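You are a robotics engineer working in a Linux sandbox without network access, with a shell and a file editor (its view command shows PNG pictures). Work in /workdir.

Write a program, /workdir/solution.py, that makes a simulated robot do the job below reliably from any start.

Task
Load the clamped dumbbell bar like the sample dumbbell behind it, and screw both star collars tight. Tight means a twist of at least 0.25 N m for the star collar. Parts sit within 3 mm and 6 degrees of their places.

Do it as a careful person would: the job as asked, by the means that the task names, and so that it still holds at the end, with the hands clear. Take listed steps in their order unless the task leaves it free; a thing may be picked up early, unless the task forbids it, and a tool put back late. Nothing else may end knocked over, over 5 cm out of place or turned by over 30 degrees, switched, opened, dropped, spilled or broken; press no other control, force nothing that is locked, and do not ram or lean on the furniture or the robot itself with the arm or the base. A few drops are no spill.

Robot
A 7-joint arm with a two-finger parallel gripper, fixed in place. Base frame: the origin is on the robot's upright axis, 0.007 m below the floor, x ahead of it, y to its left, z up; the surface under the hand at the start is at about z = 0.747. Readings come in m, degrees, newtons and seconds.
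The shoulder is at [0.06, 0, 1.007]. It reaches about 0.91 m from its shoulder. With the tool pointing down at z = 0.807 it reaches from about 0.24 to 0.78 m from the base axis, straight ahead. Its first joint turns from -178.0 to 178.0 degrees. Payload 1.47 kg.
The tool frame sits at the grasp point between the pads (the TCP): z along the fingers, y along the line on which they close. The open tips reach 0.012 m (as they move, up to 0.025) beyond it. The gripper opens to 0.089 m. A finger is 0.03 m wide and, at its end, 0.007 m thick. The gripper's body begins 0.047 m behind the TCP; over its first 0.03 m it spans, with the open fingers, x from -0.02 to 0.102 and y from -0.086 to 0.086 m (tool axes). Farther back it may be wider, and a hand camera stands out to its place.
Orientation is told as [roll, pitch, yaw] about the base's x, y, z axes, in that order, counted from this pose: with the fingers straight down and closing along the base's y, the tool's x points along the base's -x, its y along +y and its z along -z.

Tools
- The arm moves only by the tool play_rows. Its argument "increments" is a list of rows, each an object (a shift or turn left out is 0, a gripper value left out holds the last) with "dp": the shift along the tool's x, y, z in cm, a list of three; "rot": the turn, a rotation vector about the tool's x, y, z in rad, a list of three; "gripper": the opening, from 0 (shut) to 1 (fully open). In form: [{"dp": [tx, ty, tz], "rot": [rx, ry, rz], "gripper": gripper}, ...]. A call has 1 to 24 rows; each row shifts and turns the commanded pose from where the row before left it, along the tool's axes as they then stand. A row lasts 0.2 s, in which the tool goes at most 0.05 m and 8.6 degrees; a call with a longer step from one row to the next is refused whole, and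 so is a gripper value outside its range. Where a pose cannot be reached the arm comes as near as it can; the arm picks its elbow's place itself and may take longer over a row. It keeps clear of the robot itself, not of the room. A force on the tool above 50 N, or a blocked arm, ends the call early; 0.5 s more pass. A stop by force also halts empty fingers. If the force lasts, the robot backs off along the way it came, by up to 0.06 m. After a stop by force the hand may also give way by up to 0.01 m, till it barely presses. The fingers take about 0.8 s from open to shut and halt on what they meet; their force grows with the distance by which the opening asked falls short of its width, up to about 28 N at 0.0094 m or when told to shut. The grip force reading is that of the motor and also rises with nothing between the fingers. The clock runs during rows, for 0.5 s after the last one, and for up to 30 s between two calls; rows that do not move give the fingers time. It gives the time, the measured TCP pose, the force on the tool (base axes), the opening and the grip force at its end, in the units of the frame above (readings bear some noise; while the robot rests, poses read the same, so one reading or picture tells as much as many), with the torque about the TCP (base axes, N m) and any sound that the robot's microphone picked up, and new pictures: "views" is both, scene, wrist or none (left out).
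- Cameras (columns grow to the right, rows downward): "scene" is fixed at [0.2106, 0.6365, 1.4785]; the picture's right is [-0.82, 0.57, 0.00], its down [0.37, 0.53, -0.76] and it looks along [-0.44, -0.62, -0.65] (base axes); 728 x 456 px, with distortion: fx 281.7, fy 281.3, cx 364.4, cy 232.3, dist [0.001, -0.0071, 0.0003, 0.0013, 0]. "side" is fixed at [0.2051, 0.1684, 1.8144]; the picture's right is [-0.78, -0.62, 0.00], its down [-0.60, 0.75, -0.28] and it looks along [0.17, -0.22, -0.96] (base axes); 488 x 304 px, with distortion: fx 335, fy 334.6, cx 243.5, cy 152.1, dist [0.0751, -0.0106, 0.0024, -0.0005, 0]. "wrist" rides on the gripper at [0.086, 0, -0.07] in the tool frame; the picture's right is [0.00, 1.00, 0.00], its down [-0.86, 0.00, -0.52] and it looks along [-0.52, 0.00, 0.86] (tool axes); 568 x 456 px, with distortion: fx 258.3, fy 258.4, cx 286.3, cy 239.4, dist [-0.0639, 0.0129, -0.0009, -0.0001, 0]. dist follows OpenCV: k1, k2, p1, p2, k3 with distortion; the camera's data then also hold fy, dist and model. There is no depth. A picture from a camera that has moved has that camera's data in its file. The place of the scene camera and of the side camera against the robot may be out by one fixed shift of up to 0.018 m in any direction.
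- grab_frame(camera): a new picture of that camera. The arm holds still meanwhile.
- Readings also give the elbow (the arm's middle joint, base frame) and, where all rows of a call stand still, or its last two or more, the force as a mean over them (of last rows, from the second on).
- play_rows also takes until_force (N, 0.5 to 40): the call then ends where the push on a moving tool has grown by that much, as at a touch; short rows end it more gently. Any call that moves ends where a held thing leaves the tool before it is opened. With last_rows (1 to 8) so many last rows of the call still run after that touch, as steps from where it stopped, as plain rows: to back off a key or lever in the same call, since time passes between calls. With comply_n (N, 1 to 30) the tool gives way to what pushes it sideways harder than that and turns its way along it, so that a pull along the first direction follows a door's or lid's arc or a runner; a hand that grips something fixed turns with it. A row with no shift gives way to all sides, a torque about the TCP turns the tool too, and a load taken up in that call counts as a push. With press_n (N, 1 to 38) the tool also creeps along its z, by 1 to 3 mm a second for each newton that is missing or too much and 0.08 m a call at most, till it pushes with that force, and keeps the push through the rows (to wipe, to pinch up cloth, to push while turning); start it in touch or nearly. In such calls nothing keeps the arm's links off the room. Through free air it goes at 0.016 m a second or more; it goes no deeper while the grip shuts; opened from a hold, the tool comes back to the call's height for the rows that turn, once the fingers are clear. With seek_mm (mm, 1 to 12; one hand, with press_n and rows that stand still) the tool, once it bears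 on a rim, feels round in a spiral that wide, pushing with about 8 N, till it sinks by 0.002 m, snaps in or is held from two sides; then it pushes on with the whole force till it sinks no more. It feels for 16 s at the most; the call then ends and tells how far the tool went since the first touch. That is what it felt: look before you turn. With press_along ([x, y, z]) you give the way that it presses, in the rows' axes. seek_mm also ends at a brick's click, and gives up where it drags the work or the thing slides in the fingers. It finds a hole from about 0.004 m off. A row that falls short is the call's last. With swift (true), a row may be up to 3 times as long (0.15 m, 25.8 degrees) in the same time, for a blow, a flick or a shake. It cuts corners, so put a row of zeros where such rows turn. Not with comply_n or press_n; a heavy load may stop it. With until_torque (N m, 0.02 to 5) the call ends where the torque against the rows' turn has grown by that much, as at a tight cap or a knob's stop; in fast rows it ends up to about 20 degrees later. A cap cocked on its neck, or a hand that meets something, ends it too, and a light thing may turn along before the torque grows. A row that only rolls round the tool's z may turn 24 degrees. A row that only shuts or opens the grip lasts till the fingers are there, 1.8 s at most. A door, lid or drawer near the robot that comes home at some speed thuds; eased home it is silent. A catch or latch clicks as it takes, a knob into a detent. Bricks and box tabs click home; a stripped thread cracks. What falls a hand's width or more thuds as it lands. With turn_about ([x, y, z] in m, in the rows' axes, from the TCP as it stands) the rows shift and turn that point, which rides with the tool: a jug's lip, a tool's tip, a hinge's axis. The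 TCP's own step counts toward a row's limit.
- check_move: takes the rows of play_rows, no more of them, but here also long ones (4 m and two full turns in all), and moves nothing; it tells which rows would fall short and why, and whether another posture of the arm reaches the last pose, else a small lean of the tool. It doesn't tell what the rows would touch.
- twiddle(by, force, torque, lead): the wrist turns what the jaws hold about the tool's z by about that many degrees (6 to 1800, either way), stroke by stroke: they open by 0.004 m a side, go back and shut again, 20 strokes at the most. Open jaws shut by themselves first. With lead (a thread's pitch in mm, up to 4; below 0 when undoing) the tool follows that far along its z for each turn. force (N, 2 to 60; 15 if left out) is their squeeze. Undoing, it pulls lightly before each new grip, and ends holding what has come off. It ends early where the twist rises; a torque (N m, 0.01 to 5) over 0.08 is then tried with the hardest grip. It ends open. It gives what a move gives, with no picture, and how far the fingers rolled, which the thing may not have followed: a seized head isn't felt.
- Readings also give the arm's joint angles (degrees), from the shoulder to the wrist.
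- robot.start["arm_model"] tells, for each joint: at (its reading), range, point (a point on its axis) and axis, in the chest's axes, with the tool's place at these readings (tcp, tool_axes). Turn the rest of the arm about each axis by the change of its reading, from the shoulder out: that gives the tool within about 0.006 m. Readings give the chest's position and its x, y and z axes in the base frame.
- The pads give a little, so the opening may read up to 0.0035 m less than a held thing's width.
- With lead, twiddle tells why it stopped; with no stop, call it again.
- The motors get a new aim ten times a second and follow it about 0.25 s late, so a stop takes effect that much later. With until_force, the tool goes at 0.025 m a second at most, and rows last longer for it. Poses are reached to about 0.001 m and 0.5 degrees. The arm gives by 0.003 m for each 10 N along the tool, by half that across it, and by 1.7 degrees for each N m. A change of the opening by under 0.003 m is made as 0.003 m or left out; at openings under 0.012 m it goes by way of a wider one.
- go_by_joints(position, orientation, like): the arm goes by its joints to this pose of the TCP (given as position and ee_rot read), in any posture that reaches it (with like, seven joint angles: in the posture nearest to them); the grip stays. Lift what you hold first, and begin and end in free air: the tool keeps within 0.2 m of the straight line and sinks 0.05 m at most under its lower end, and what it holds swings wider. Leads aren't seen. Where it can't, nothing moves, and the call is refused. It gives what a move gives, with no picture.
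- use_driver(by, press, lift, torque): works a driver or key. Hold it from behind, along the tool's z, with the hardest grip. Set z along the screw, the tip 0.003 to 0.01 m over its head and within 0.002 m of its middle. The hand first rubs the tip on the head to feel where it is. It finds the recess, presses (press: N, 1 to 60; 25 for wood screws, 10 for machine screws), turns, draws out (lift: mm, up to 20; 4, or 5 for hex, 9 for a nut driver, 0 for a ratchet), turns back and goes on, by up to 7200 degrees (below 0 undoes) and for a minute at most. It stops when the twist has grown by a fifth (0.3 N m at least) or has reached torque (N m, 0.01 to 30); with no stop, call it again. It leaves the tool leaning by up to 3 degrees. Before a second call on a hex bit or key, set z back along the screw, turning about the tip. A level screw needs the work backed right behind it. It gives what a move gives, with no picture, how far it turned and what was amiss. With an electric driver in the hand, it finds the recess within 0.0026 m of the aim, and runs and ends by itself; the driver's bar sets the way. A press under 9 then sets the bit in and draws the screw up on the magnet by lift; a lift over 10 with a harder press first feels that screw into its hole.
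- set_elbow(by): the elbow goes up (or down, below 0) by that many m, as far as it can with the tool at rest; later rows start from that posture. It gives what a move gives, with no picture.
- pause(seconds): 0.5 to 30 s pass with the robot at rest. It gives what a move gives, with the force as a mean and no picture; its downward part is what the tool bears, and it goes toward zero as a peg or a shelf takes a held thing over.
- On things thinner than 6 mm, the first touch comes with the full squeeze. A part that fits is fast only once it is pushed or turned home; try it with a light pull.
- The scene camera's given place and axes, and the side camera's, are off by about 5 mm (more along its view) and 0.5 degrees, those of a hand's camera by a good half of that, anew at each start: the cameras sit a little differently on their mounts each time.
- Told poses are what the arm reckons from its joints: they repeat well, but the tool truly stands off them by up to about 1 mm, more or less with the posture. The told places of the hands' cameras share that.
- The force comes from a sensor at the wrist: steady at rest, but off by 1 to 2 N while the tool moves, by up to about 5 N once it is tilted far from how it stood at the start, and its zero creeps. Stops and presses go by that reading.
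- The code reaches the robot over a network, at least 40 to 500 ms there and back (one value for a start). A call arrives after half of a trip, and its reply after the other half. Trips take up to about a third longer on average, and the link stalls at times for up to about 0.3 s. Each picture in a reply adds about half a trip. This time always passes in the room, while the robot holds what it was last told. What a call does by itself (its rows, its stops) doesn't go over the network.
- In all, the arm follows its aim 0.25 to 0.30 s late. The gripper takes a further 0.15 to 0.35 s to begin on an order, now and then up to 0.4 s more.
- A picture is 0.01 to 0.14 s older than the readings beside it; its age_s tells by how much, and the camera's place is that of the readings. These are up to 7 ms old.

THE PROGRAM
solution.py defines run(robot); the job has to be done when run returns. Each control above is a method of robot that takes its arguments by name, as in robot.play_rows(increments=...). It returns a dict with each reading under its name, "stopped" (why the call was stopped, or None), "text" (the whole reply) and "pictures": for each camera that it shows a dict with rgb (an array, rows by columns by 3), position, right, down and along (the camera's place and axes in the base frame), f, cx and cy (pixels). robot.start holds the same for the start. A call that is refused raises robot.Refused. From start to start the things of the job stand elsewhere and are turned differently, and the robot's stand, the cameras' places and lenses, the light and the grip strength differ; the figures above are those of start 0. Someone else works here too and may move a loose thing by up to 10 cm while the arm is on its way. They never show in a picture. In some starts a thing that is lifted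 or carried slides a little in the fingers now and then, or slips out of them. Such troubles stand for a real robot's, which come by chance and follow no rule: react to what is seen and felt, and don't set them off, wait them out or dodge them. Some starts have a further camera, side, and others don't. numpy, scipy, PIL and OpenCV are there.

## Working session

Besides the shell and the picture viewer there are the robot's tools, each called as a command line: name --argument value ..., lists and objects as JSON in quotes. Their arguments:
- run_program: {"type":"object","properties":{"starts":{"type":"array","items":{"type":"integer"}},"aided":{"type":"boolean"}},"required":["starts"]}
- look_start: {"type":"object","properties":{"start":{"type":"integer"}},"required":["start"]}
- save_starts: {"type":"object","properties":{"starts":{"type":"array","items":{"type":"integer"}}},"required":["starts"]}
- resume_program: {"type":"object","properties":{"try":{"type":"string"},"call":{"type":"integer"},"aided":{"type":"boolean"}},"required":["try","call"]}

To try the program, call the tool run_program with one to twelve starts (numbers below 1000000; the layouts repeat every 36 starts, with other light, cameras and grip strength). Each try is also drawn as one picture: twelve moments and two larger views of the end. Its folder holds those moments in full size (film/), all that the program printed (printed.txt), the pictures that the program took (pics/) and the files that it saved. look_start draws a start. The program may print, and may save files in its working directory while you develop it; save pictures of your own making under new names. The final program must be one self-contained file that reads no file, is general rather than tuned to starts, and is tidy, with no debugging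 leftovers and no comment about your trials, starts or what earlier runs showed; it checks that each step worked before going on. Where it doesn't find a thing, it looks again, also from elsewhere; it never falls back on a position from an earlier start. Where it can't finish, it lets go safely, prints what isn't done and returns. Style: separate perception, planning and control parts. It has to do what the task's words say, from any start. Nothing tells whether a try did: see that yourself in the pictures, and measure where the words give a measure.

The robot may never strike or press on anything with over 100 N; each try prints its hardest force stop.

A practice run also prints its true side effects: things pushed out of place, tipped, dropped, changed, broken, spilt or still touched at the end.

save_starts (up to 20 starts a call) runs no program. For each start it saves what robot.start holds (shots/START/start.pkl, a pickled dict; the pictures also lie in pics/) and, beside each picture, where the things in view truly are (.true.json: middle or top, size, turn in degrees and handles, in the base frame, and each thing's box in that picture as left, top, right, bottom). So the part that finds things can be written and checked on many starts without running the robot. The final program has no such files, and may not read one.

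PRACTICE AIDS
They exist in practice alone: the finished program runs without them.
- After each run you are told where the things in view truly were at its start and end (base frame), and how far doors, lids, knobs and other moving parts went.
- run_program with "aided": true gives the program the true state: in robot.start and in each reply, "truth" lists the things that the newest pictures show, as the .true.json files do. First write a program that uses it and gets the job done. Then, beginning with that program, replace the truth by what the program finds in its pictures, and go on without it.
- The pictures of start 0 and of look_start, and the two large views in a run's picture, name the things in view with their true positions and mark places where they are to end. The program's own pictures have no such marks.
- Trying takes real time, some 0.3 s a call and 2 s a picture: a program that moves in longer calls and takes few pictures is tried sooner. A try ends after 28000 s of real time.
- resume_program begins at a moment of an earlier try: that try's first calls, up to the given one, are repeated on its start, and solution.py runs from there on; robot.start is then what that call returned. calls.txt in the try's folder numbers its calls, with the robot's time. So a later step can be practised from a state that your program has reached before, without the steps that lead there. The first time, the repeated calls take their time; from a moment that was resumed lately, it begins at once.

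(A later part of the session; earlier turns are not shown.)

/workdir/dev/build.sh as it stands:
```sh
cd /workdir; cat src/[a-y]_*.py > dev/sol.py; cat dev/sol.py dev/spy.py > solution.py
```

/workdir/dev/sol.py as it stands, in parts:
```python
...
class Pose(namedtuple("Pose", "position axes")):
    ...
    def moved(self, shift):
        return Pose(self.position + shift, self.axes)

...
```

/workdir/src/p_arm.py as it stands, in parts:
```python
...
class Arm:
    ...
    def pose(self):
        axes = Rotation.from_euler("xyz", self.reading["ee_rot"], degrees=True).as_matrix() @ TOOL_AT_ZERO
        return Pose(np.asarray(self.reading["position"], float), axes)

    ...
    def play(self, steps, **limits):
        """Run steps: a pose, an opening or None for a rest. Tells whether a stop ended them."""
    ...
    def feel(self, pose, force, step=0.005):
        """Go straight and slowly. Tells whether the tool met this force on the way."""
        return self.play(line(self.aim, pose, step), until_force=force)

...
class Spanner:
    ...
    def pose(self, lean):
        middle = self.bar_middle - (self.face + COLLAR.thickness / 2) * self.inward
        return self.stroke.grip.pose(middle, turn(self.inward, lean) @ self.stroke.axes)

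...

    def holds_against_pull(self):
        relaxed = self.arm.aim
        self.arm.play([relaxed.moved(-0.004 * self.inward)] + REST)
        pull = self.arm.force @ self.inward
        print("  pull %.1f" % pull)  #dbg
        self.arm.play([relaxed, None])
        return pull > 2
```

```bash
cd /workdir && cat src/b_percept.py src/c_fit.py
```

```text
# ======================================================================================
# Perception
# ======================================================================================

def ramp(values, low, high):
    return np.clip((values - low) / (high - low), 0, 1)


def hull(pixels):
    """Indices of the corners of the outline round these pixels."""
    return cv2.convexHull(pixels.astype(np.float32), returnPoints=False).ravel()


def paint(image, pixels, value):
    outline = np.clip(pixels[hull(pixels)], -4000, 4000)
    cv2.fillConvexPoly(image, np.round(outline * 16).astype(np.int32), value, shift=4)


def sample(image, pixels):
    return map_coordinates(image, [pixels[..., 1], pixels[..., 0]], order=1, cval=0.0)


@dataclass
class Calibration:
    """What has been learnt about the wrist camera: its error on the mount and its colour cast."""
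    mount: np.ndarray = field(default_factory=lambda: np.zeros(6))
    table_colour: np.ndarray = field(default_factory=lambda: np.ones(3))


class View:
    """An undistorted wrist picture with its camera's pose and a 0..1 map for each colour."""

    def __init__(self, picture, width, calibration):
        self.calibration = calibration
        self.focal = np.array([picture["f"], picture.get("fy", picture["f"])])
        self.middle = np.array([picture["cx"], picture["cy"]])
        matrix = np.vstack([np.c_[np.diag(self.focal), self.middle], [0, 0, 1]])
        self.rgb = cv2.undistort(np.asarray(picture["rgb"], np.float32), matrix,
                                 np.asarray(picture.get("dist", np.zeros(5)), float))
        self.told_position = np.asarray(picture["position"], float)
        self.told_axes = np.column_stack([picture["right"], picture["down"], picture["along"]])
        self.clear = self._clear_of_hand(width)
        self.sort_colours()

    def _clear_of_hand(self, width):
        sin, cos = np.sin(np.radians(CAMERA_PITCH)), np.cos(np.radians(CAMERA_PITCH))
        camera_axes = np.array([[0, 1, 0], [-cos, 0, -sin], [-sin, 0, cos]]).T
        solids = [box(*ranges) for ranges in finger_blocks(width)] + [box((-0.02, 0.03), (-0.06, 0.06), (-0.047,))]
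        clear = np.zeros(self.rgb.shape[:2], np.float32)
        clear[3:-3, 3:-3] = 1
        for solid in solids:
            seen = (solid - CAMERA_IN_TOOL) @ camera_axes
            paint(clear, self.middle + self.focal * seen[:, :2] / seen[:, 2:], 0)
        return cv2.erode(clear, np.ones((9, 9), np.uint8))

    def sort_colours(self):
        """Split the picture by hue, with the table counted as grey."""
        r, g, b = cv2.split(cv2.GaussianBlur(self.rgb, (0, 0), 0.7) / self.calibration.table_colour.astype(np.float32))
        total = r + g + b + 25
        redness, yellowness, warmth = (r - g) / total, (g - b) / total, (r - b) / total
        self.tint = {"red": redness - 0.7 * np.maximum(yellowness, 0), "yellow": yellowness,
                     "blue": -warmth, "wood": warmth}
        red = ramp(self.tint["red"], 0.15, 0.25)
        yellow = ramp(yellowness, 0.14, 0.2) * ramp(yellowness - 0.6 * redness, 0.0, 0.05)
        blue = ramp(-warmth, 0.09, 0.17)
        plate = np.minimum(red + yellow + blue, 1)
        wood = ramp(warmth, 0.06, 0.11) * (1 - plate)
        self.colour = {"red": red, "yellow": yellow, "blue": blue, "plate": plate, "wood": wood, "any": plate + wood}

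    def pose(self, mount=None):
        mount = self.calibration.mount if mount is None else mount
        return (self.told_position + self.told_axes @ mount[:3],
                self.told_axes @ Rotation.from_rotvec(mount[3:]).as_matrix())

    def project(self, points, mount=None):
        position, axes = self.pose(mount)
        seen = (points - position) @ axes
        return self.middle + self.focal * seen[..., :2] / np.maximum(seen[..., 2:], 1e-3)

    def ray(self, pixels):
        return np.c_[(pixels - self.middle) / self.focal, np.ones(len(pixels))] @ self.pose()[1].T


class Search:
    """Slides and turns a pattern of coloured points over a square patch of the table."""

    def __init__(self, views, middle, half, cell):
        self.views, self.cell, self.table_z = views, cell, middle[2]
        self.margin = int(0.18 / cell)
        steps = np.arange(-int(half / cell) - self.margin, int(half / cell) + self.margin + 1) * cell
        self.x, self.y = np.meshgrid(middle[0] + steps, middle[1] + steps, indexing="ij")
        self.size = len(steps) - 2 * self.margin
        self.layers = {}

    def _layer(self, colour, level):
        if (colour, level) not in self.layers:
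            points = np.dstack([self.x, self.y, np.full_like(self.x, self.table_z + level * self.cell)])
            votes, seen = 0.0, 0.0
            for view in self.views:
                pixels = view.project(points).astype(np.float32)
                clear = cv2.remap(view.clear, pixels, None, cv2.INTER_LINEAR)
                votes = votes + clear * cv2.remap(view.colour[colour], pixels, None, cv2.INTER_LINEAR)
                seen = seen + clear
            self.layers[colour, level] = (votes + 0.003) / (seen + 0.01)
        return self.layers[colour, level]

    def share(self, colour, points, yaw):
        """For each cell, the share of the points that show this colour if the thing stands there."""
        cells = np.round(Place(np.zeros(3), yaw).world(points) / self.cell).astype(int)
        total = np.zeros((self.size, self.size), np.float32)
        for i, j, level in cells + (self.margin, self.margin, 0):
            total += self._layer(colour, level)[i:i + self.size, j:j + self.size]
        return total / len(cells)

    def best(self, pattern, yaws, count=1, apart=0.12):
        """The best places, with their scores; pattern(search, yaw) scores all cells."""
        scores = np.array([pattern(self, yaw) for yaw in yaws])
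        top, which = scores.max(0), scores.argmax(0)
        inner = slice(self.margin, -self.margin)
        x, y = self.x[inner, inner], self.y[inner, inner]
        found = []
        for _ in range(count):
            cell = np.unravel_index(top.argmax(), top.shape)
            found.append((float(top[cell]), Place(np.array([x[cell], y[cell], self.table_z]), yaws[which[cell]])))
            top[np.hypot(x - x[cell], y - y[cell]) < apart] = -np.inf
        return found


def rim_of_rectangle(half_x, half_y, height, count=5):
    steps = np.linspace(-1, 1, count)
    return np.vstack([box(steps * half_x, (-half_y, half_y), (height,)),
                      box((-half_x, half_x), steps[1:-1] * half_y, (height,))])


def clamp_pattern(search, yaw):
    foot_x, foot_y, foot_z = CLAMP_FOOT
    head_x, head_y, head_z = CLAMP_HEAD
    bar = box((-0.055, -0.045, -0.035, 0.035, 0.045, 0.055), (-0.007, 0.007), (BAR_HEIGHT,))
    return (0.6 * search.share("blue", rim_of_rectangle(foot_x - 0.004, foot_y - 0.004, foot_z), yaw)
            + 0.4 * search.share("blue", rim_of_rectangle(head_x - 0.005, head_y - 0.005, head_z, 4), yaw)
            - 0.7 * search.share("blue", rim_of_rectangle(foot_x + 0.008, foot_y + 0.008, foot_z), yaw)
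            - 0.3 * search.share("blue", bar, yaw))


def upper_rim(part, x, height):
    return ring(x, part.radius - 0.005, height, np.linspace(-80, 80, 7))


def holder_pattern(search, yaw):
    half_x, half_y = HOLDER_HALF
    plates = [np.max([search.share(plate.name, upper_rim(plate, x, plate.stand), yaw) for plate in PLATES], axis=0)
              for x in SLOTS]
    board = box(np.linspace(0.006 - half_x, half_x - 0.006, 13), np.linspace(0.006 - half_y, half_y - 0.006, 3),
                (HOLDER_BOARD,))
    around = rim_of_rectangle(half_x + 0.008, half_y + 0.008, HOLDER_BOARD, 9)
    return (0.3 * np.mean(plates, axis=0) + 0.4 * search.share("wood", board, yaw)
            + 0.5 * search.share("any", board, yaw) - 0.5 * search.share("any", around, yaw)
            - 0.5 * search.share("wood", around, yaw))


def sample_pattern(search, yaw):
    ends = [search.share("plate", np.vstack([upper_rim(BLUE, side * (BAR_SHOULDER + depth), RED.radius)
                                             for depth in (0.004, 0.012)]), yaw) for side in (-1, 1)]
    handle = box(np.linspace(-0.06, 0.06, 9), (-0.02, 0.02), (RED.radius, 1.8 * RED.radius))
    around = box((-0.1, -0.08, -0.06, 0.06, 0.08, 0.1), (-0.04, 0, 0.04), (HOLDER_BOARD,))
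    return np.minimum(*ends) - search.share("any", handle, yaw) - search.share("wood", around, yaw)


# A convex piece of a thing. With no colour it only hides others; below floor its outline is hidden.
Solid = namedtuple("Solid", "corners colour floor", defaults=(None, -np.inf))


def part_solid(part, x, height, floor=-np.inf):
    corners = disc(x - part.thickness / 2, x + part.thickness / 2, part.radius, height)
    return Solid(corners, part.name if part in PLATES else None, floor)


def bar_solids(height, loads):
    solids = []
    for side, load in loads.items():
        solids += [Solid(disc(side * start, side * end, radius, height)) for start, end, radius in BAR_SECTIONS]
        for part, outer in zip(load, BAR_SHOULDER + np.cumsum([part.thickness for part in load])):
            solids.append(part_solid(part, side * (outer - part.thickness / 2), height))
    return solids


@dataclass
class Sample:
    """loads holds, for the ends -1 and 1, the parts from the inside out."""
    place: Place
    loads: dict = field(default_factory=lambda: {-1: [], 1: []})
    pattern = staticmethod(sample_pattern)

    def solids(self):
        return bar_solids(RED.radius, self.loads)

    def trim(self):
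        return []

    def outline(self):
        return np.vstack([solid.corners for solid in self.solids()])


class Clamp(Sample):
    def solids(self):
        return [Solid(block(*CLAMP_FOOT[:2], 0, CLAMP_FOOT[2], CLAMP_BEVEL), "blue"),
                Solid(block(*CLAMP_HEAD[:2], CLAMP_NECK, CLAMP_HEAD[2], CLAMP_BEVEL), "blue", BAR_HEIGHT),
                Solid(block(*CLAMP_HEAD[:2], CLAMP_FOOT[2], CLAMP_NECK)),
                *bar_solids(BAR_HEIGHT, self.loads)]


@dataclass
class Holder:
    """For each slot, parts holds the part in it or None, and frames the part that its frame is made for."""
    place: Place
    parts: list = field(default_factory=list)
    frames: list = field(default_factory=list)
    pattern = staticmethod(holder_pattern)

    def solids(self):
        return [Solid(block(*HOLDER_HALF, 0.002, HOLDER_BOARD), "wood"),
                *(part_solid(part, x, part.stand, HOLDER_WALLS) for x, part in zip(SLOTS, self.parts) if part)]

    def trim(self):
        """Solids that the hand must avoid but that show no clear outline."""
        return [Solid(block(part.thickness / 2 + 0.006, frame_length(part) / 2, 0, HOLDER_BOARD + 0.38 * part.radius)
                      + (x, 0, 0)) for x, part in zip(SLOTS, self.frames) if part]

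    def outline(self):
        parts = [solid.corners for solid in self.solids()[1:]]
        return np.vstack([rim_of_rectangle(*HOLDER_HALF, 0.005, 25), *parts])

    def middle(self, slot):
        return self.place.world((SLOTS[slot], 0, self.parts[slot].stand))


# Points of a thing's outline in its own axes, their normals in the picture, and where the picture shows them.
Edges = namedtuple("Edges", "view thing points normals pixels found")


def outline_points(corners, pixels):
    """Evenly spaced points round a solid's outline, with their outward normals in the picture."""
    first = hull(pixels)
    second = np.roll(first, -1)
    sides = pixels[second] - pixels[first]
    ends = np.r_[0, np.cumsum(np.linalg.norm(sides, axis=1))]
    side, share = np.divmod(np.interp(np.arange(0, min(ends[-1], 3000), 3), ends, np.arange(len(ends))), 1)
    side = side.astype(int)
    normals = unit(sides[side] @ [[0, -1], [1, 0]])
    normals *= np.sign(np.sum(normals * (pixels[first[side]] - pixels.mean(0)), axis=1, keepdims=True))
    return corners[first[side]] + share[:, None] * (corners[second] - corners[first])[side], normals


def find_step(image, pixels, normals, span):
    """Along each normal, how far off the steepest fall of the image lies, and whether there is one."""
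    offsets = np.arange(-span - 1, span + 1.01, 0.5)
    lines = pixels[:, None] + offsets[:, None] * normals[:, None]
    profile = np.mean([sample(image, lines + aside * normals[:, None, ::-1] * (1, -1)) for aside in (-1, 0, 1)], 0)
    fall = profile[:, :-4] - profile[:, 4:]
    best = np.argmax(fall * (1 - 0.4 * (offsets[2:-2] / span) ** 2), axis=1).clip(1, fall.shape[1] - 2)
    before, peak, after = (fall[np.arange(len(best)), best + k] for k in (-1, 0, 1))
    nudge = (after - before) / np.maximum(2 * (2 * peak - before - after), 1e-6)
    return offsets[best + 2] + 0.5 * nudge.clip(-1, 1), (peak > 0.035) & (np.abs(nudge) <= 1.5)


def find_edges(view, things, span):
    """Look within span pixels of each outline that should be in sight for the edge of its colour."""
    camera, axes = view.pose()
    pieces = []
    for thing in things:
        for solid in thing.solids():
            world = thing.place.world(solid.corners)
            if ((world - camera) @ axes[:, 2]).min() > 0.02:
                is_flat = np.ptp(solid.corners[:, 2]) < 0.012
                pieces.append((is_flat + np.linalg.norm(world.mean(0) - camera), thing, solid, view.project(world)))
    pieces.sort(key=lambda piece: -piece[0])
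    owner = np.zeros(view.clear.shape, np.uint8)
    for number, piece in enumerate(pieces, 1):
        paint(owner, piece[3], number)
    colours = np.array(["table"] + [str(piece[2].colour) for piece in pieces])

    def owner_at(at):
        return map_coordinates(owner, at[:, ::-1].T, order=0)

    for number, (_, thing, solid, corner_pixels) in enumerate(pieces, 1):
        if solid.colour is None:
            continue
        points, normals = outline_points(solid.corners, corner_pixels)
        pixels = view.project(thing.place.world(points))
        shown = (points[:, 2] > solid.floor) & (owner_at(pixels - 2 * normals) == number)
        for beyond in (-3, 2, 4):
            shown &= sample(view.clear, pixels + beyond * normals) > 0.99
        shown &= ~np.isin(colours[owner_at(pixels + 3 * normals)], (solid.colour, "None"))
        if shown.any():
            offsets, found = find_step(view.tint[solid.colour], pixels[shown], normals[shown], span)
            yield Edges(view, thing, points[shown], normals[shown], pixels[shown] + offsets[:, None] * normals[shown],
                        found)


def misfit(edges, place, mount):
    return np.sum((edges.pixels - edges.view.project(place.world(edges.points), mount)) * edges.normals, axis=1)


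def fit(views, things, others=(), calibrate=False):
    """Shift and turn the things till their outlines lie on the pictures' edges.

    With calibrate the table's height and the camera's error on its mount are fitted too.
    Returns, for each thing, the share of its outline that the pictures bear out.
    """
    calibration = views[0].calibration
    scales = np.r_[np.tile((0.02, 0.02, 0.2), len(things)), (0.02, *[0.003] * 3, *[0.006] * 3) * calibrate]
    for span in (8, 5, 3, 3):
        edges = [(index, piece) for view in views for piece in find_edges(view, [*things, *others], span)
                 for index, thing in enumerate(things) if piece.thing is thing]

        def apply(values):
            moves, common = np.split(np.r_[values * scales, np.zeros(7)], [3 * len(things)])
            return ([thing.place.shifted(np.array([x, y, common[0], yaw]))
                     for thing, (x, y, yaw) in zip(things, moves.reshape(-1, 3))], calibration.mount + common[1:7])

        def residuals(values):
            places, mount = apply(values)
            priors = [0.1 * values, mount / scales[-6:]] if calibrate else [0.1 * values]
            return np.concatenate([misfit(piece, places[index], mount)[piece.found] for index, piece in edges] + priors)

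        places, calibration.mount = apply(least_squares(residuals, np.zeros(len(scales)), loss="cauchy",
                                                        f_scale=span / 6, max_nfev=15).x)
        for thing, place in zip(things, places):
            thing.place = place
    borne_out = [[[False]] for _ in things]
    for index, piece in edges:
        borne_out[index].append(piece.found & (np.abs(misfit(piece, places[index], calibration.mount)) < 1.5))
    return [float(np.mean(np.concatenate(flags))) for flags in borne_out]


def table_colour(views, middle):
    """The colour cast, from the commonest colour round this point of the table."""
    steps = np.linspace(-0.2, 0.2, 30)
    colours = []
    for view in views:
        pixels = view.project(middle + box(steps, steps, (0,)))
        pixels = pixels[sample(view.clear, pixels) > 0.99].astype(int)
        colours.append(view.rgb[pixels[:, 1], pixels[:, 0]] + 1)
    colours = np.vstack(colours)
    return np.median(colours / colours.mean(1, keepdims=True), axis=0)


def seen_share(views, colour, points):
    """The share of these points that show the colour, as far as they are in sight."""
    shown = sum(np.sum(sample(view.colour[colour] * view.clear, view.project(points)), -1) for view in views)
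    return shown / (0.01 + sum(np.sum(sample(view.clear, view.project(points)), -1) for view in views))


def read_slots(views, place):
    """The part that stands in each slot of a holder."""
    parts = []
    for x in SLOTS:
        shares = {plate: seen_share(views, plate.name, place.world(upper_rim(plate, x, plate.stand)))
                  for plate in PLATES}
        shares[COLLAR] = 0.8 - 0.8 * seen_share(views, "any", place.world(upper_rim(COLLAR, x, COLLAR.stand)))
        best = max(shares, key=shares.get)
        parts.append(best if shares[best] > 0.45 else None)
    return parts


def read_load(view, place, side):
    """The plates on one end of the sample, seen edge on; None where the widths don't add up."""
    step = 0.0005
    xs = side * np.arange(BAR_SHOULDER - 0.012, BAR_TIP, step)
    camera = place.local(view.pose()[0])
    facing = np.degrees(np.arctan2(camera[1], camera[2] - RED.radius)) + np.linspace(-35, 35, 9)
    shares = np.array([seen_share([view], plate.name, place.world([ring(x, plate.radius, RED.radius, facing)
                                                                   for x in xs])) for plate in PLATES])
    load = []
    for index, run in groupby(np.where(shares.max(0) > 0.3, shares.argmax(0), -1)):
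        length = step * len(list(run))
        if index >= 0 and length > 0.003:
            count = length / PLATES[index].thickness
            if abs(count - round(count)) > 0.33:
                return None
            load += [PLATES[index]] * round(count)
    return load or None


def held_middle(view, tool, plate, expected):
    """The middle of the held plate in the tool's axes, from the two rays that graze its rim, or None."""
    camera = tool.local(view.pose()[0]) * (1, 0, 1)
    back, radius = camera - expected, plate.radius + RIM_HALO
    corner = np.degrees(np.arccos(radius / np.linalg.norm(back)))
    spokes = np.array([turn((0, side, 0), corner) @ unit(back) for side in (-1, 1)])
    pixels = view.project(tool.world(expected + radius * spokes))
    normals = unit(pixels - pixels.mean(0))
    offsets, found = find_step(view.tint[plate.name], pixels, normals, 30)
    rays = unit(view.ray(pixels + offsets[:, None] * normals) @ tool.axes * (1, 0, 1))
    middle = camera + unit(rays.sum(0)) * 2 * radius / np.linalg.norm(rays[0] - rays[1])
    return middle if found.all() and np.linalg.norm(middle - expected) < 0.025 else None


@dataclass
class Scene:
    clamp: Clamp
    sample: Sample
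    holders: list

    @property
    def loose(self):
        return [self.sample, *self.holders]

    @property
    def things(self):
        return [self.clamp, *self.loose]

    def besides(self, thing):
        return [other for other in self.things if other is not thing]

    def on_bar(self, side, distance):
        return self.clamp.place.world((side * distance, 0, BAR_HEIGHT))

    def inward(self, side):
        return -side * self.clamp.place.along

    def stack_face(self, side):
        """How far from the bar's middle the next part will bear."""
        return BAR_SHOULDER + sum(part.thickness for part in self.clamp.loads[side])

    def seat(self, side):
        """How far from the bar's middle the collar will bear."""
        return BAR_SHOULDER + sum(part.thickness for part in self.sample.loads[side][:-1])
```

```bash
cd /workdir; cat dev/resume.py dev/st.py dev/lg.py; ls runs
```

```text
"""usage: resume.py rundir call 'python code using job'"""
import sys,subprocess; sys.path.insert(0,'dev')
from lg import load
subprocess.run(['sh','dev/build.sh'])
L=load(sys.argv[1]); n=int(sys.argv[2])
st=[r for c,name,k,r in L if name=='state' and c<=n][-1]
first={k:L[0][3][k] for k in ('arm_model','chest position')}
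code='\n'.join('        '+l for l in sys.argv[3].split('\n'))
open('solution.py','a').write(f'''
def run(robot):
    st={st!r}
    robot.start.update({first!r})
    robot=Spy(robot); robot.calls={n}
    job=Job(robot); N={{p.name:p for p in (*PLATES,COLLAR)}}; N[None]=None
    job.scout.calibration.mount=np.array(st['mount']); job.scout.calibration.table_colour=np.array(st['colour'])
    pl=lambda p: Place(np.array(p[0]),p[1]); ld=lambda d: {{s:[N[n] for n in l] for s,l in d.items()}}
    s=st['scene']
    job.scene=Scene(Clamp(pl(s['clamp'][0]),ld(s['clamp'][1])),Sample(pl(s['sample'][0]),ld(s['sample'][1])),[Holder(pl(p),[N[n] for n in l],[N[n] for n in (f[0] if f else l)]) for p,l,*f in s['holders']])
    job.planner=Planner(job.reach,job.scene); arm,scout,scene,planner,reach=job.arm,job.scout,job.scene,job.planner,job.reach
    if 1:
{code}
''')
import sys; sys.path.insert(0,'dev')
from lg import load; from sol import *
np.set_printoptions(suppress=True,linewidth=200,precision=3)
N={p.name:p for p in (*PLATES,COLLAR)}; N[None]=None
def state(run,n=10**6):
    L=load(run); st=[r for c,name,k,r in L if name=='state' and c<=n][-1]
    pl=lambda p: Place(np.array(p[0]),p[1]); ld=lambda d: {s:[N[n] for n in l] for s,l in d.items()}
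    s=st['scene']
    sc=Scene(Clamp(pl(s['clamp'][0]),ld(s['clamp'][1])),Sample(pl(s['sample'][0]),ld(s['sample'][1])),[Holder(pl(p),[N[n] for n in l],[N[n] for n in (f[0] if f else l)]) for p,l,*f in s['holders']])
    return Reach(L[0][3]),sc,Calibration(np.array(st['mount']),np.array(st['colour']))
def view(run,n,cal):
    import pickle
    d=pickle.load(open('%s/v%03d.pkl'%(run,n),'rb')); v=View(d,d['width'],cal); v.tool=Pose(*d['tool']); return v
import sys,pickle,numpy as np
def load(d):
    out=[]
    with open(d+'/log.pkl','rb') as f:
        while True:
            try: out.append(pickle.load(f))
            except EOFError: return out
if __name__=='__main__':
    a,b=map(int,sys.argv[2:4])
    for n,name,k,r in load(sys.argv[1]):
        if a<=n<=b and name!='state':
            if 'time_s' not in r: print(n,name); continue
            kk={x:(len(y) if x=='increments' else y) for x,y in k.items() if x not in('position','orientation','like')}
            extra=[l for l in r.get('text','').split('\n') if l.split(':')[0] not in ('time_s','position','ee_rot','wrist_force','torque','width','finger_force','joint angles','elbow','chest position','chest axes','mean force',"joints allow a turn about the tool's z of")]
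            print(n,name[:4],list(kk.values()),'t',r['time_s'],r['position'],'F',r['wrist_force'],'w',r['width'],(r['joint angles'],r['elbow'][2]) if 'j' in sys.argv[4:] else '',r['torque'] if 't' in sys.argv[4:] else '',[e[:200] for e in extra] or '')
003_start23
004_start23
005_start23
006_start23
007_start23
008_start23
009_start23
010_start37
010_start39
010_start42
010_start44
010_start48
010_start56
011_start23
012_start23
012_start42
012_start44
012_start53
013_start53
014_start39
014_start42
014_start44
014_start53
```

```bash
cd /workdir && python - <<'E'
import re
p='src/p_arm.py'; s=open(p).read()
a=s.index("    def holds_against_pull(self):")
s=s[:a]+'''    def holds_against_pull(self):
        relaxed = self.arm.aim
        self.arm.play([None])
        holds = self.arm.feel(relaxed.moved(-0.012 * self.inward), 8, 0.001)
        print("  pull %.1f" % (self.arm.force @ self.inward), holds, np.round(1000 * (self.arm.pose.position - relaxed.position) @ self.inward, 1))  #dbg
        if holds:
            self.arm.play([relaxed, None])
        return holds
'''
open(p,'w').write(s)
E
python dev/lg.py runs/014_start44 262 280 t; grep -n "==" runs/014_start44/printed.txt | head -20
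```

```text
262 play [8] t 566.4 [0.41, -0.0265, 0.9274] F [0.3, 0.4, -2.3] w 0.05  [-0.06, 0.06, -0.02] 
263 play [24] t 572.0 [0.4646, 0.3528, 0.9262] F [0.0, 0.1, -2.2] w 0.05  [0.02, 0.02, -0.02] 
264 play [2] t 573.1 [0.4646, 0.3526, 0.9258] F [0.3, 0.1, -2.1] w 0.05  [0.01, 0.05, -0.02] 
265 go_b [] t 574.6 [0.4667, 0.3526, 0.9287] F [0.5, 0.0, -2.6] w 0.05  [0.01, 0.08, -0.02] 
266 play [3] t 575.9 [0.4668, 0.3525, 0.9282] F [0.4, 0.1, -2.2] w 0.05  [0.0, 0.08, -0.01] 
267 play [19, 6] t 580.5 [0.467, 0.3527, 0.8354] F [0.2, 0.6, -2.2] w 0.05  [-0.07, 0.04, -0.02] 
268 play [3] t 581.9 [0.4667, 0.3526, 0.8354] F [0.1, 0.2, -2.3] w 0.05  [-0.02, 0.03, -0.01] 
269 play [9] t 584.4 [0.4709, 0.3541, 0.8336] F [0.3, 0.2, -2.1] w 0.05  [0.02, 0.11, 0.01] 
270 play [2] t 585.6 [0.4719, 0.3516, 0.8337] F [0.2, 0.2, -2.3] w 0.05  [0.01, 0.13, 0.01] 
271 play [7, 5] t 587.8 [0.4738, 0.34, 0.8333] F [0.0, 0.7, -1.7] w 0.05  [-0.01, 0.1, -0.02] ["stopped in row 7: the force on the tool changed by as much as was asked; the commanded pose now lies on the row's line, as far along as the tool got"]
272 play [15, 0.3] t 591.6 [0.4673, 0.3374, 0.8341] F [-2.5, 3.9, -5.6] w 0.05  [0.19, 0.1, -0.11] 
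273 play [4] t 593.1 [0.4673, 0.3374, 0.8341] F [-2.3, -1.6, -5.2] w 0.05  [0.16, 0.08, -0.01] 
274 play [2] t 594.3 [0.4673, 0.3374, 0.8341] F [-1.7, 3.7, -6.4] w 0.05  [0.1, 0.06, -0.16] 
275 play [4] t 595.9 [0.4676, 0.3381, 0.8337] F [-1.9, -16.3, -3.1] w 0.05  [-0.33, 0.07, 0.12] 
276 play [8] t 598.3 [0.4699, 0.3391, 0.8345] F [-4.7, -18.2, -2.1] w 0.05  [-0.31, -0.01, 0.13] 
277 play [7] t 599.5 [0.4691, 0.3421, 0.8423] F [-3.8, 3.4, 5.7] w 0.0497  [-0.14, 0.07, -0.15] ['stops so far: 1, the hardest at 60 N', 'stopped in row 3: the force on the tool passed its limit at 60 N (the readings are from after the stop); the commanded pose is now the measured one']
1:== t=0 call 0 finding the things ()
8:== t=63 call 36 putting on a red plate (1,)
13:== t=104 call 53 pushing a red plate home (1,)
15:== t=123 call 61 putting on a red plate (1,)
38:== t=272 call 141 putting on a red plate (1,)
43:== t=325 call 162 pushing a red plate home (1,)
45:== t=344 call 170 putting on a blue plate (1,)
50:== t=388 call 189 pushing a blue plate home (1,)
52:== t=407 call 197 putting on a blue plate (1,)
57:== t=452 call 216 pushing a blue plate home (1,)
59:== t=472 call 224 putting on a yellow plate (1,)
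64:== t=516 call 243 pushing a yellow plate home (1,)
66:== t=538 call 251 putting on a collar (1,)
```

```bash
cd /workdir && python dev/resume.py runs/014_start44 251 'job.attempt("collar", job.put_on_collar, 1)
job.attempt("tighten", job.tighten, 1)' && tail -5 solution.py
```

```text
    job.scene=Scene(Clamp(pl(s['clamp'][0]),ld(s['clamp'][1])),Sample(pl(s['sample'][0]),ld(s['sample'][1])),[Holder(pl(p),[N[n] for n in l],[N[n] for n in (f[0] if f else l)]) for p,l,*f in s['holders']])
    job.planner=Planner(job.reach,job.scene); arm,scout,scene,planner,reach=job.arm,job.scout,job.scene,job.planner,job.reach
    if 1:
        job.attempt("collar", job.put_on_collar, 1)
        job.attempt("tighten", job.tighten, 1)
```

resume_program --try "014_start44" --call 251 --aided true

```text
start 44: the program ran to its end; ended at 831 s after 107 calls; force stops 0; side effects: none; picture: runs/015_start44/film.png
truly, at the start (base frame, m): red weight plate middle [0.271, 0.298, 0.788], turned 7.0 degrees; red weight plate middle [0.254, 0.428, 0.788], turned 7.0 degrees; blue weight plate middle [0.282, 0.21, 0.777], turned 7.0 degrees; blue weight plate middle [0.259, 0.385, 0.777], turned 7.0 degrees; yellow weight plate middle [0.276, 0.254, 0.769], turned 7.0 degrees; red weight plate middle [0.403, 0.025, 0.788], turned 8.0 degrees; red weight plate middle [0.421, -0.106, 0.788], turned 8.0 degrees; blue weight plate middle [0.397, 0.069, 0.777], turned 8.0 degrees; blue weight plate middle [0.415, -0.062, 0.777], turned 8.0 degrees; yellow weight plate middle [0.426, -0.15, 0.769], turned 8.0 degrees; star collar middle [0.265, 0.341, 0.768], turned -82.0 degrees; star collar middle [0.409, -0.019, 0.768], turned -81.0 degrees; slotted plate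 holder middle [0.268, 0.319, 0.745], turned -83.0 degrees
truly, at the end (base frame, m): red weight plate middle [0.271, 0.298, 0.788], turned 7.0 degrees; red weight plate middle [0.254, 0.428, 0.788], turned 7.0 degrees; blue weight plate middle [0.282, 0.21, 0.777], turned 7.0 degrees; blue weight plate middle [0.259, 0.385, 0.777], turned 7.0 degrees; yellow weight plate middle [0.276, 0.254, 0.769], turned 7.0 degrees; red weight plate middle [0.488, 0.264, 0.826], turned 14.0 degrees; red weight plate middle [0.486, 0.274, 0.826], turned -166.0 degrees; blue weight plate middle [0.483, 0.284, 0.827], turned 14.0 degrees; blue weight plate middle [0.481, 0.293, 0.826], turned 14.0 degrees; yellow weight plate middle [0.479, 0.301, 0.826], turned -166.0 degrees; star collar middle [0.265, 0.341, 0.768], turned -82.0 degrees; star collar middle [0.476, 0.314, 0.828], turned -166.0 degrees; slotted plate holder middle [0.268, 0.319, 0.745], turned -83.0 degrees; sample dumbbell middle [0.625, 0.077, 0.78], turned -103.0 degrees; sample sign middle [0.828, 0.268, 0.813], turned -84.0 degrees; slotted plate holder middle [0.412, -0.041, 0.745], turned -82.0 degrees
== t=548 call 251 collar (1,)
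  confirm 0.86 [ 0.5 -0.8  0. ] -0.1
  took w=50.0 weight 1.0
  reached 135.7 of 130.0 [ 1.1 -1.3 -4.4]
  pull -0.9 True -1.0
== t=608 call 277 tighten (1,)
  short 17.1 [ 0.8 -0.4 -1.1]
  stroke w=50.0 lean 23 left 16.1 twist -0.15 [ 1.2 -2.3 -1.2] -73.8
  stroke w=50.0 lean 23 left 15.1 twist -0.15 [ 0.9 -1.7 -1. ] -73.1
  stroke w=50.0 lean 23 left 14.1 twist -0.10 [ 1.  -2.4 -1.2] -72.1
  stroke w=50.0 lean 23 left 13.1 twist -0.17 [ 1.2 -3.5 -1.4] -71.4
  stroke w=50.0 lean 23 left 12.1 twist -0.14 [ 2.9 -4.5 -0.8] -71.1
  stroke w=50.0 lean 23 left 11.1 twist -0.04 [ 0.6 -5.  -3.3] -69.8
  stroke w=50.0 lean 23 left 10.1 twist -0.12 [ 1.6 -3.9 -0.7] -69.4
  stroke w=50.0 lean 23 left 9.1 twist -0.06 [ 1.1 -2.1 -0.8] -68.5
  stroke w=50.0 lean 23 left 8.1 twist -0.08 [ 2.1 -3.9 -0.8] -68.1
  stroke w=50.0 lean 23 left 7.1 twist -0.16 [-0.1  0.4 -1.1] -67.5
  stroke w=50.0 lean 23 left 6.1 twist -0.15 [ 0.5 -1.7 -1.9] -67.1
  stroke w=50.0 lean 23 left 5.1 twist -0.13 [-1.5 -2.3 -2.5] -67.1
  stroke w=50.0 lean 23 left 4.1 twist -0.16 [ 1.8 -4.8 -1. ] -66.4
  stroke w=50.0 lean 23 left 3.1 twist -0.12 [ 3.  -4.7 -2.1] -65.7
  stroke w=50.0 lean 23 left 2.1 twist -0.11 [ 1.4 -3.9 -0.6] -65.4
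  stroke w=50.0 lean 23 left 1.1 twist -0.08 [ 1.3 -4.4 -1.6] -64.9
  stroke w=50.0 lean 23 left 0.1 twist -0.06 [-1.7 -7.  -4.1] -64.7
    twist 0.23 w=50.0
    twist -0.02 w=50.0
    twist 0.51 w=50.0
  stroke w=50.0 lean -29 left 0.0 twist 0.51 [ 3.1 -1.3 -0.4] -46.6
  short -0.1 [ 1.3 -0.4 -0.5]
```

```bash
cd /workdir && python dev/lg.py runs/015_start44 277 296 j | cut -c1-260; python dev/lg.py runs/015_start44 338 360 t | cut -c1-330
```

```text
277 play [6] t 608.0 [0.4713, 0.337, 0.9177] F [0.2, 0.5, -1.2] w 0.0644 ([101.3, 39.2, -76.6, 105.1, 41.0, 69.7, 88.0], 1.227)  
278 play [5] t 610.8 [0.4649, 0.3603, 0.9182] F [0.2, 0.3, -1.2] w 0.0331 ([101.1, 40.2, -75.0, 102.4, 41.4, 70.6, 90.6], 1.222)  
279 go_b [] t 611.8 [0.4648, 0.3602, 0.9171] F [0.6, -0.2, -0.8] w 0.0331 ([102.1, 43.5, -77.8, 102.1, 44.8, 72.6, 88.6], 1.2121)  
280 play [3] t 613.2 [0.4648, 0.3603, 0.9171] F [0.3, 0.1, -0.9] w 0.0331 ([102.1, 43.5, -77.7, 102.1, 44.8, 72.6, 88.6], 1.2121)  
281 play [16, 6] t 617.2 [0.4649, 0.36, 0.84] F [0.5, 0.1, -0.8] w 0.0331 ([98.8, 48.6, -70.6, 106.0, 51.2, 65.3, 85.3], 1.1879)  
282 play [1] t 618.2 [0.4649, 0.3601, 0.8404] F [0.2, 0.1, -0.9] w 0.0331 ([98.9, 48.6, -70.6, 106.0, 51.2, 65.3, 85.3], 1.1879)  
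283 play [13, 5] t 620.0 [0.4661, 0.3536, 0.8406] F [0.2, 0.9, -1.1] w 0.0331 ([98.9, 47.9, -70.8, 107.0, 51.1, 64.6, 84.4], 1.191)  ["stopped in row 5: the force on the tool changed by as much as was asked; the commanded pose now lies on the row's line, as fa
284 play [2] t 621.2 [0.4649, 0.3588, 0.8406] F [0.0, 0.0, -1.2] w 0.0331 ([98.9, 48.2, -70.5, 106.4, 51.1, 64.9, 85.0], 1.1889)  
285 play [6] t 623.1 [0.4644, 0.3594, 0.9171] F [0.6, 0.0, -1.2] w 0.0331 ([101.9, 43.4, -77.6, 102.0, 44.7, 72.9, 88.4], 1.212)  
286 play [5] t 625.5 [0.4703, 0.3386, 0.9164] F [0.5, 0.6, -0.9] w 0.0644 ([102.2, 42.5, -78.9, 104.4, 43.8, 71.9, 86.9], 1.216)  
287 go_b [] t 626.5 [0.4702, 0.3384, 0.9173] F [0.6, 0.4, -1.0] w 0.0644 ([101.9, 42.2, -78.8, 104.4, 44.0, 72.1, 86.7], 1.2171)  
288 play [3] t 627.9 [0.4702, 0.3384, 0.9173] F [0.4, 0.5, -1.0] w 0.0644 ([101.9, 42.2, -78.8, 104.4, 44.0, 72.0, 86.7], 1.2171)  
289 play [17, 6] t 632.1 [0.4704, 0.3377, 0.8355] F [0.3, 0.4, -0.9] w 0.0644 ([98.2, 47.3, -70.7, 108.9, 51.1, 63.4, 82.4], 1.1929)  
290 play [9] t 634.6 [0.4749, 0.3391, 0.8338] F [0.2, 0.5, -1.0] w 0.0644 ([58.2, 63.8, -51.2, 57.7, 46.7, 112.9, 91.5], 1.1069)  
291 play [1] t 636.7 [0.4748, 0.3391, 0.8339] F [0.3, 0.4, -0.6] w 0.05 ([58.2, 63.8, -51.2, 57.8, 46.7, 112.9, 91.5], 1.1069)  
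292 play [12, 0.2] t 639.9 [0.4674, 0.336, 0.8348] F [2.0, 1.7, -1.2] w 0.05 ([115.9, 45.9, -73.8, 127.8, 65.4, 31.5, 75.9], 1.2)  
293 play [13] t 643.7 [0.4746, 0.338, 0.834] F [0.4, 0.3, -0.8] w 0.0644 ([57.6, 62.9, -49.5, 58.3, 45.3, 112.2, 91.8], 1.1098)  
294 play [1] t 645.6 [0.4749, 0.3381, 0.834] F [0.7, 0.1, -0.4] w 0.05 ([57.6, 63.0, -49.5, 58.2, 45.3, 112.2, 91.8], 1.1098)  
295 play [12, 0.2] t 648.8 [0.4678, 0.3351, 0.8346] F [1.4, 1.3, -1.0] w 0.05 ([115.4, 44.9, -73.1, 128.0, 63.9, 30.7, 76.7], 1.204)  
296 play [13] t 652.8 [0.4748, 0.3368, 0.8336] F [0.3, 0.5, -0.6] w 0.0644 ([57.3, 62.5, -48.8, 58.8, 45.0, 111.8, 91.7], 1.1118)  
338 play [13] t 783.0 [0.4779, 0.323, 0.834] F [0.3, 0.5, -0.4] w 0.0644  [-0.04, 0.08, 0.05] 
339 play [1] t 785.1 [0.4783, 0.3229, 0.8336] F [0.3, 0.3, -0.2] w 0.05  [0.03, 0.03, 0.0] 
340 play [24, 0.2] t 790.7 [0.475, 0.3216, 0.8351] F [2.9, -0.4, -1.2] w 0.05  [-0.17, 0.02, -0.02] 
341 play [24, 0.2] t 796.3 [0.4715, 0.3202, 0.8344] F [7.2, 0.0, -4.1] w 0.05  [-0.09, 0.01, 0.16] 
342 play [13] t 800.5 [0.4771, 0.3231, 0.8333] F [0.3, 0.4, -0.2] w 0.0644  [-0.01, 0.06, 0.04] 
343 play [1] t 802.6 [0.4779, 0.3234, 0.8332] F [3.6, 3.0, -0.4] w 0.05  [-0.07, 0.04, 0.09] 
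344 play [24, 0.2] t 804.7 [0.4772, 0.3232, 0.8334] F [-0.8, 0.7, -0.4] w 0.05  [0.04, -0.24, 0.03] ['stopped in row 7: the torque grew by the amount asked; the commanded pose is now the measured one']
345 play [3] t 806.1 [0.4773, 0.3232, 0.8335] F [0.9, 3.1, -0.5] w 0.05  [-0.06, 0.28, 0.07] 
346 play [3] t 807.4 [0.4773, 0.3232, 0.8335] F [0.3, 3.1, -0.4] w 0.05  [0.2, 0.09, -0.06] 
347 play [3] t 808.8 [0.4772, 0.3232, 0.8335] F [1.4, 3.7, -0.4] w 0.05  [-0.05, 0.58, 0.09] 
348 play [8] t 811.6 [0.4746, 0.3213, 0.8356] F [0.2, 0.7, -0.6] w 0.0644  [-0.1, 0.03, -0.02] 
349 play [1] t 812.6 [0.4747, 0.3213, 0.8356] F [0.4, 0.5, -0.5] w 0.0644  [-0.06, 0.05, -0.02] 
350 play [6] t 814.5 [0.4749, 0.3218, 0.9171] F [0.4, 0.6, -0.6] w 0.0644  [-0.07, 0.06, -0.01] 
351 play [6] t 817.4 [0.4646, 0.3607, 0.9163] F [0.5, 0.4, -0.3] w 0.0331  [-0.05, 0.08, -0.02] 
352 go_b [] t 818.6 [0.465, 0.3605, 0.9175] F [0.4, 0.4, -0.3] w 0.0331  [-0.06, 0.06, -0.02] 
353 play [3] t 820.0 [0.4647, 0.3605, 0.917] F [0.3, 0.6, -0.5] w 0.0331  [-0.09, 0.04, -0.02] 
354 play [16, 6] t 824.0 [0.4651, 0.3598, 0.8403] F [0.5, 0.5, -0.7] w 0.0331  [-0.07, 0.07, -0.02] 
355 play [1] t 824.9 [0.465, 0.3599, 0.8406] F [0.4, 0.4, -0.4] w 0.0331  [-0.04, 0.06, -0.01] 
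356 play [13, 5] t 828.0 [0.4703, 0.3369, 0.8403] F [0.1, 1.4, -0.5] w 0.0331  [-0.08, 0.06, -0.03] ["stopped in row 12: the force on the tool changed by as much as was asked; the commanded pose now lies on the row's line, as far along as the tool got"]
357 play [2] t 829.2 [0.4695, 0.3426, 0.8403] F [0.6, 0.6, -0.5] w 0.0331  [-0.07, 0.1, -0.01] 
358 play [6] t 831.1 [0.4687, 0.3427, 0.9174] F [0.1, 0.6, -0.5] w 0.0331  [-0.07, 0.02, -0.02] 
```

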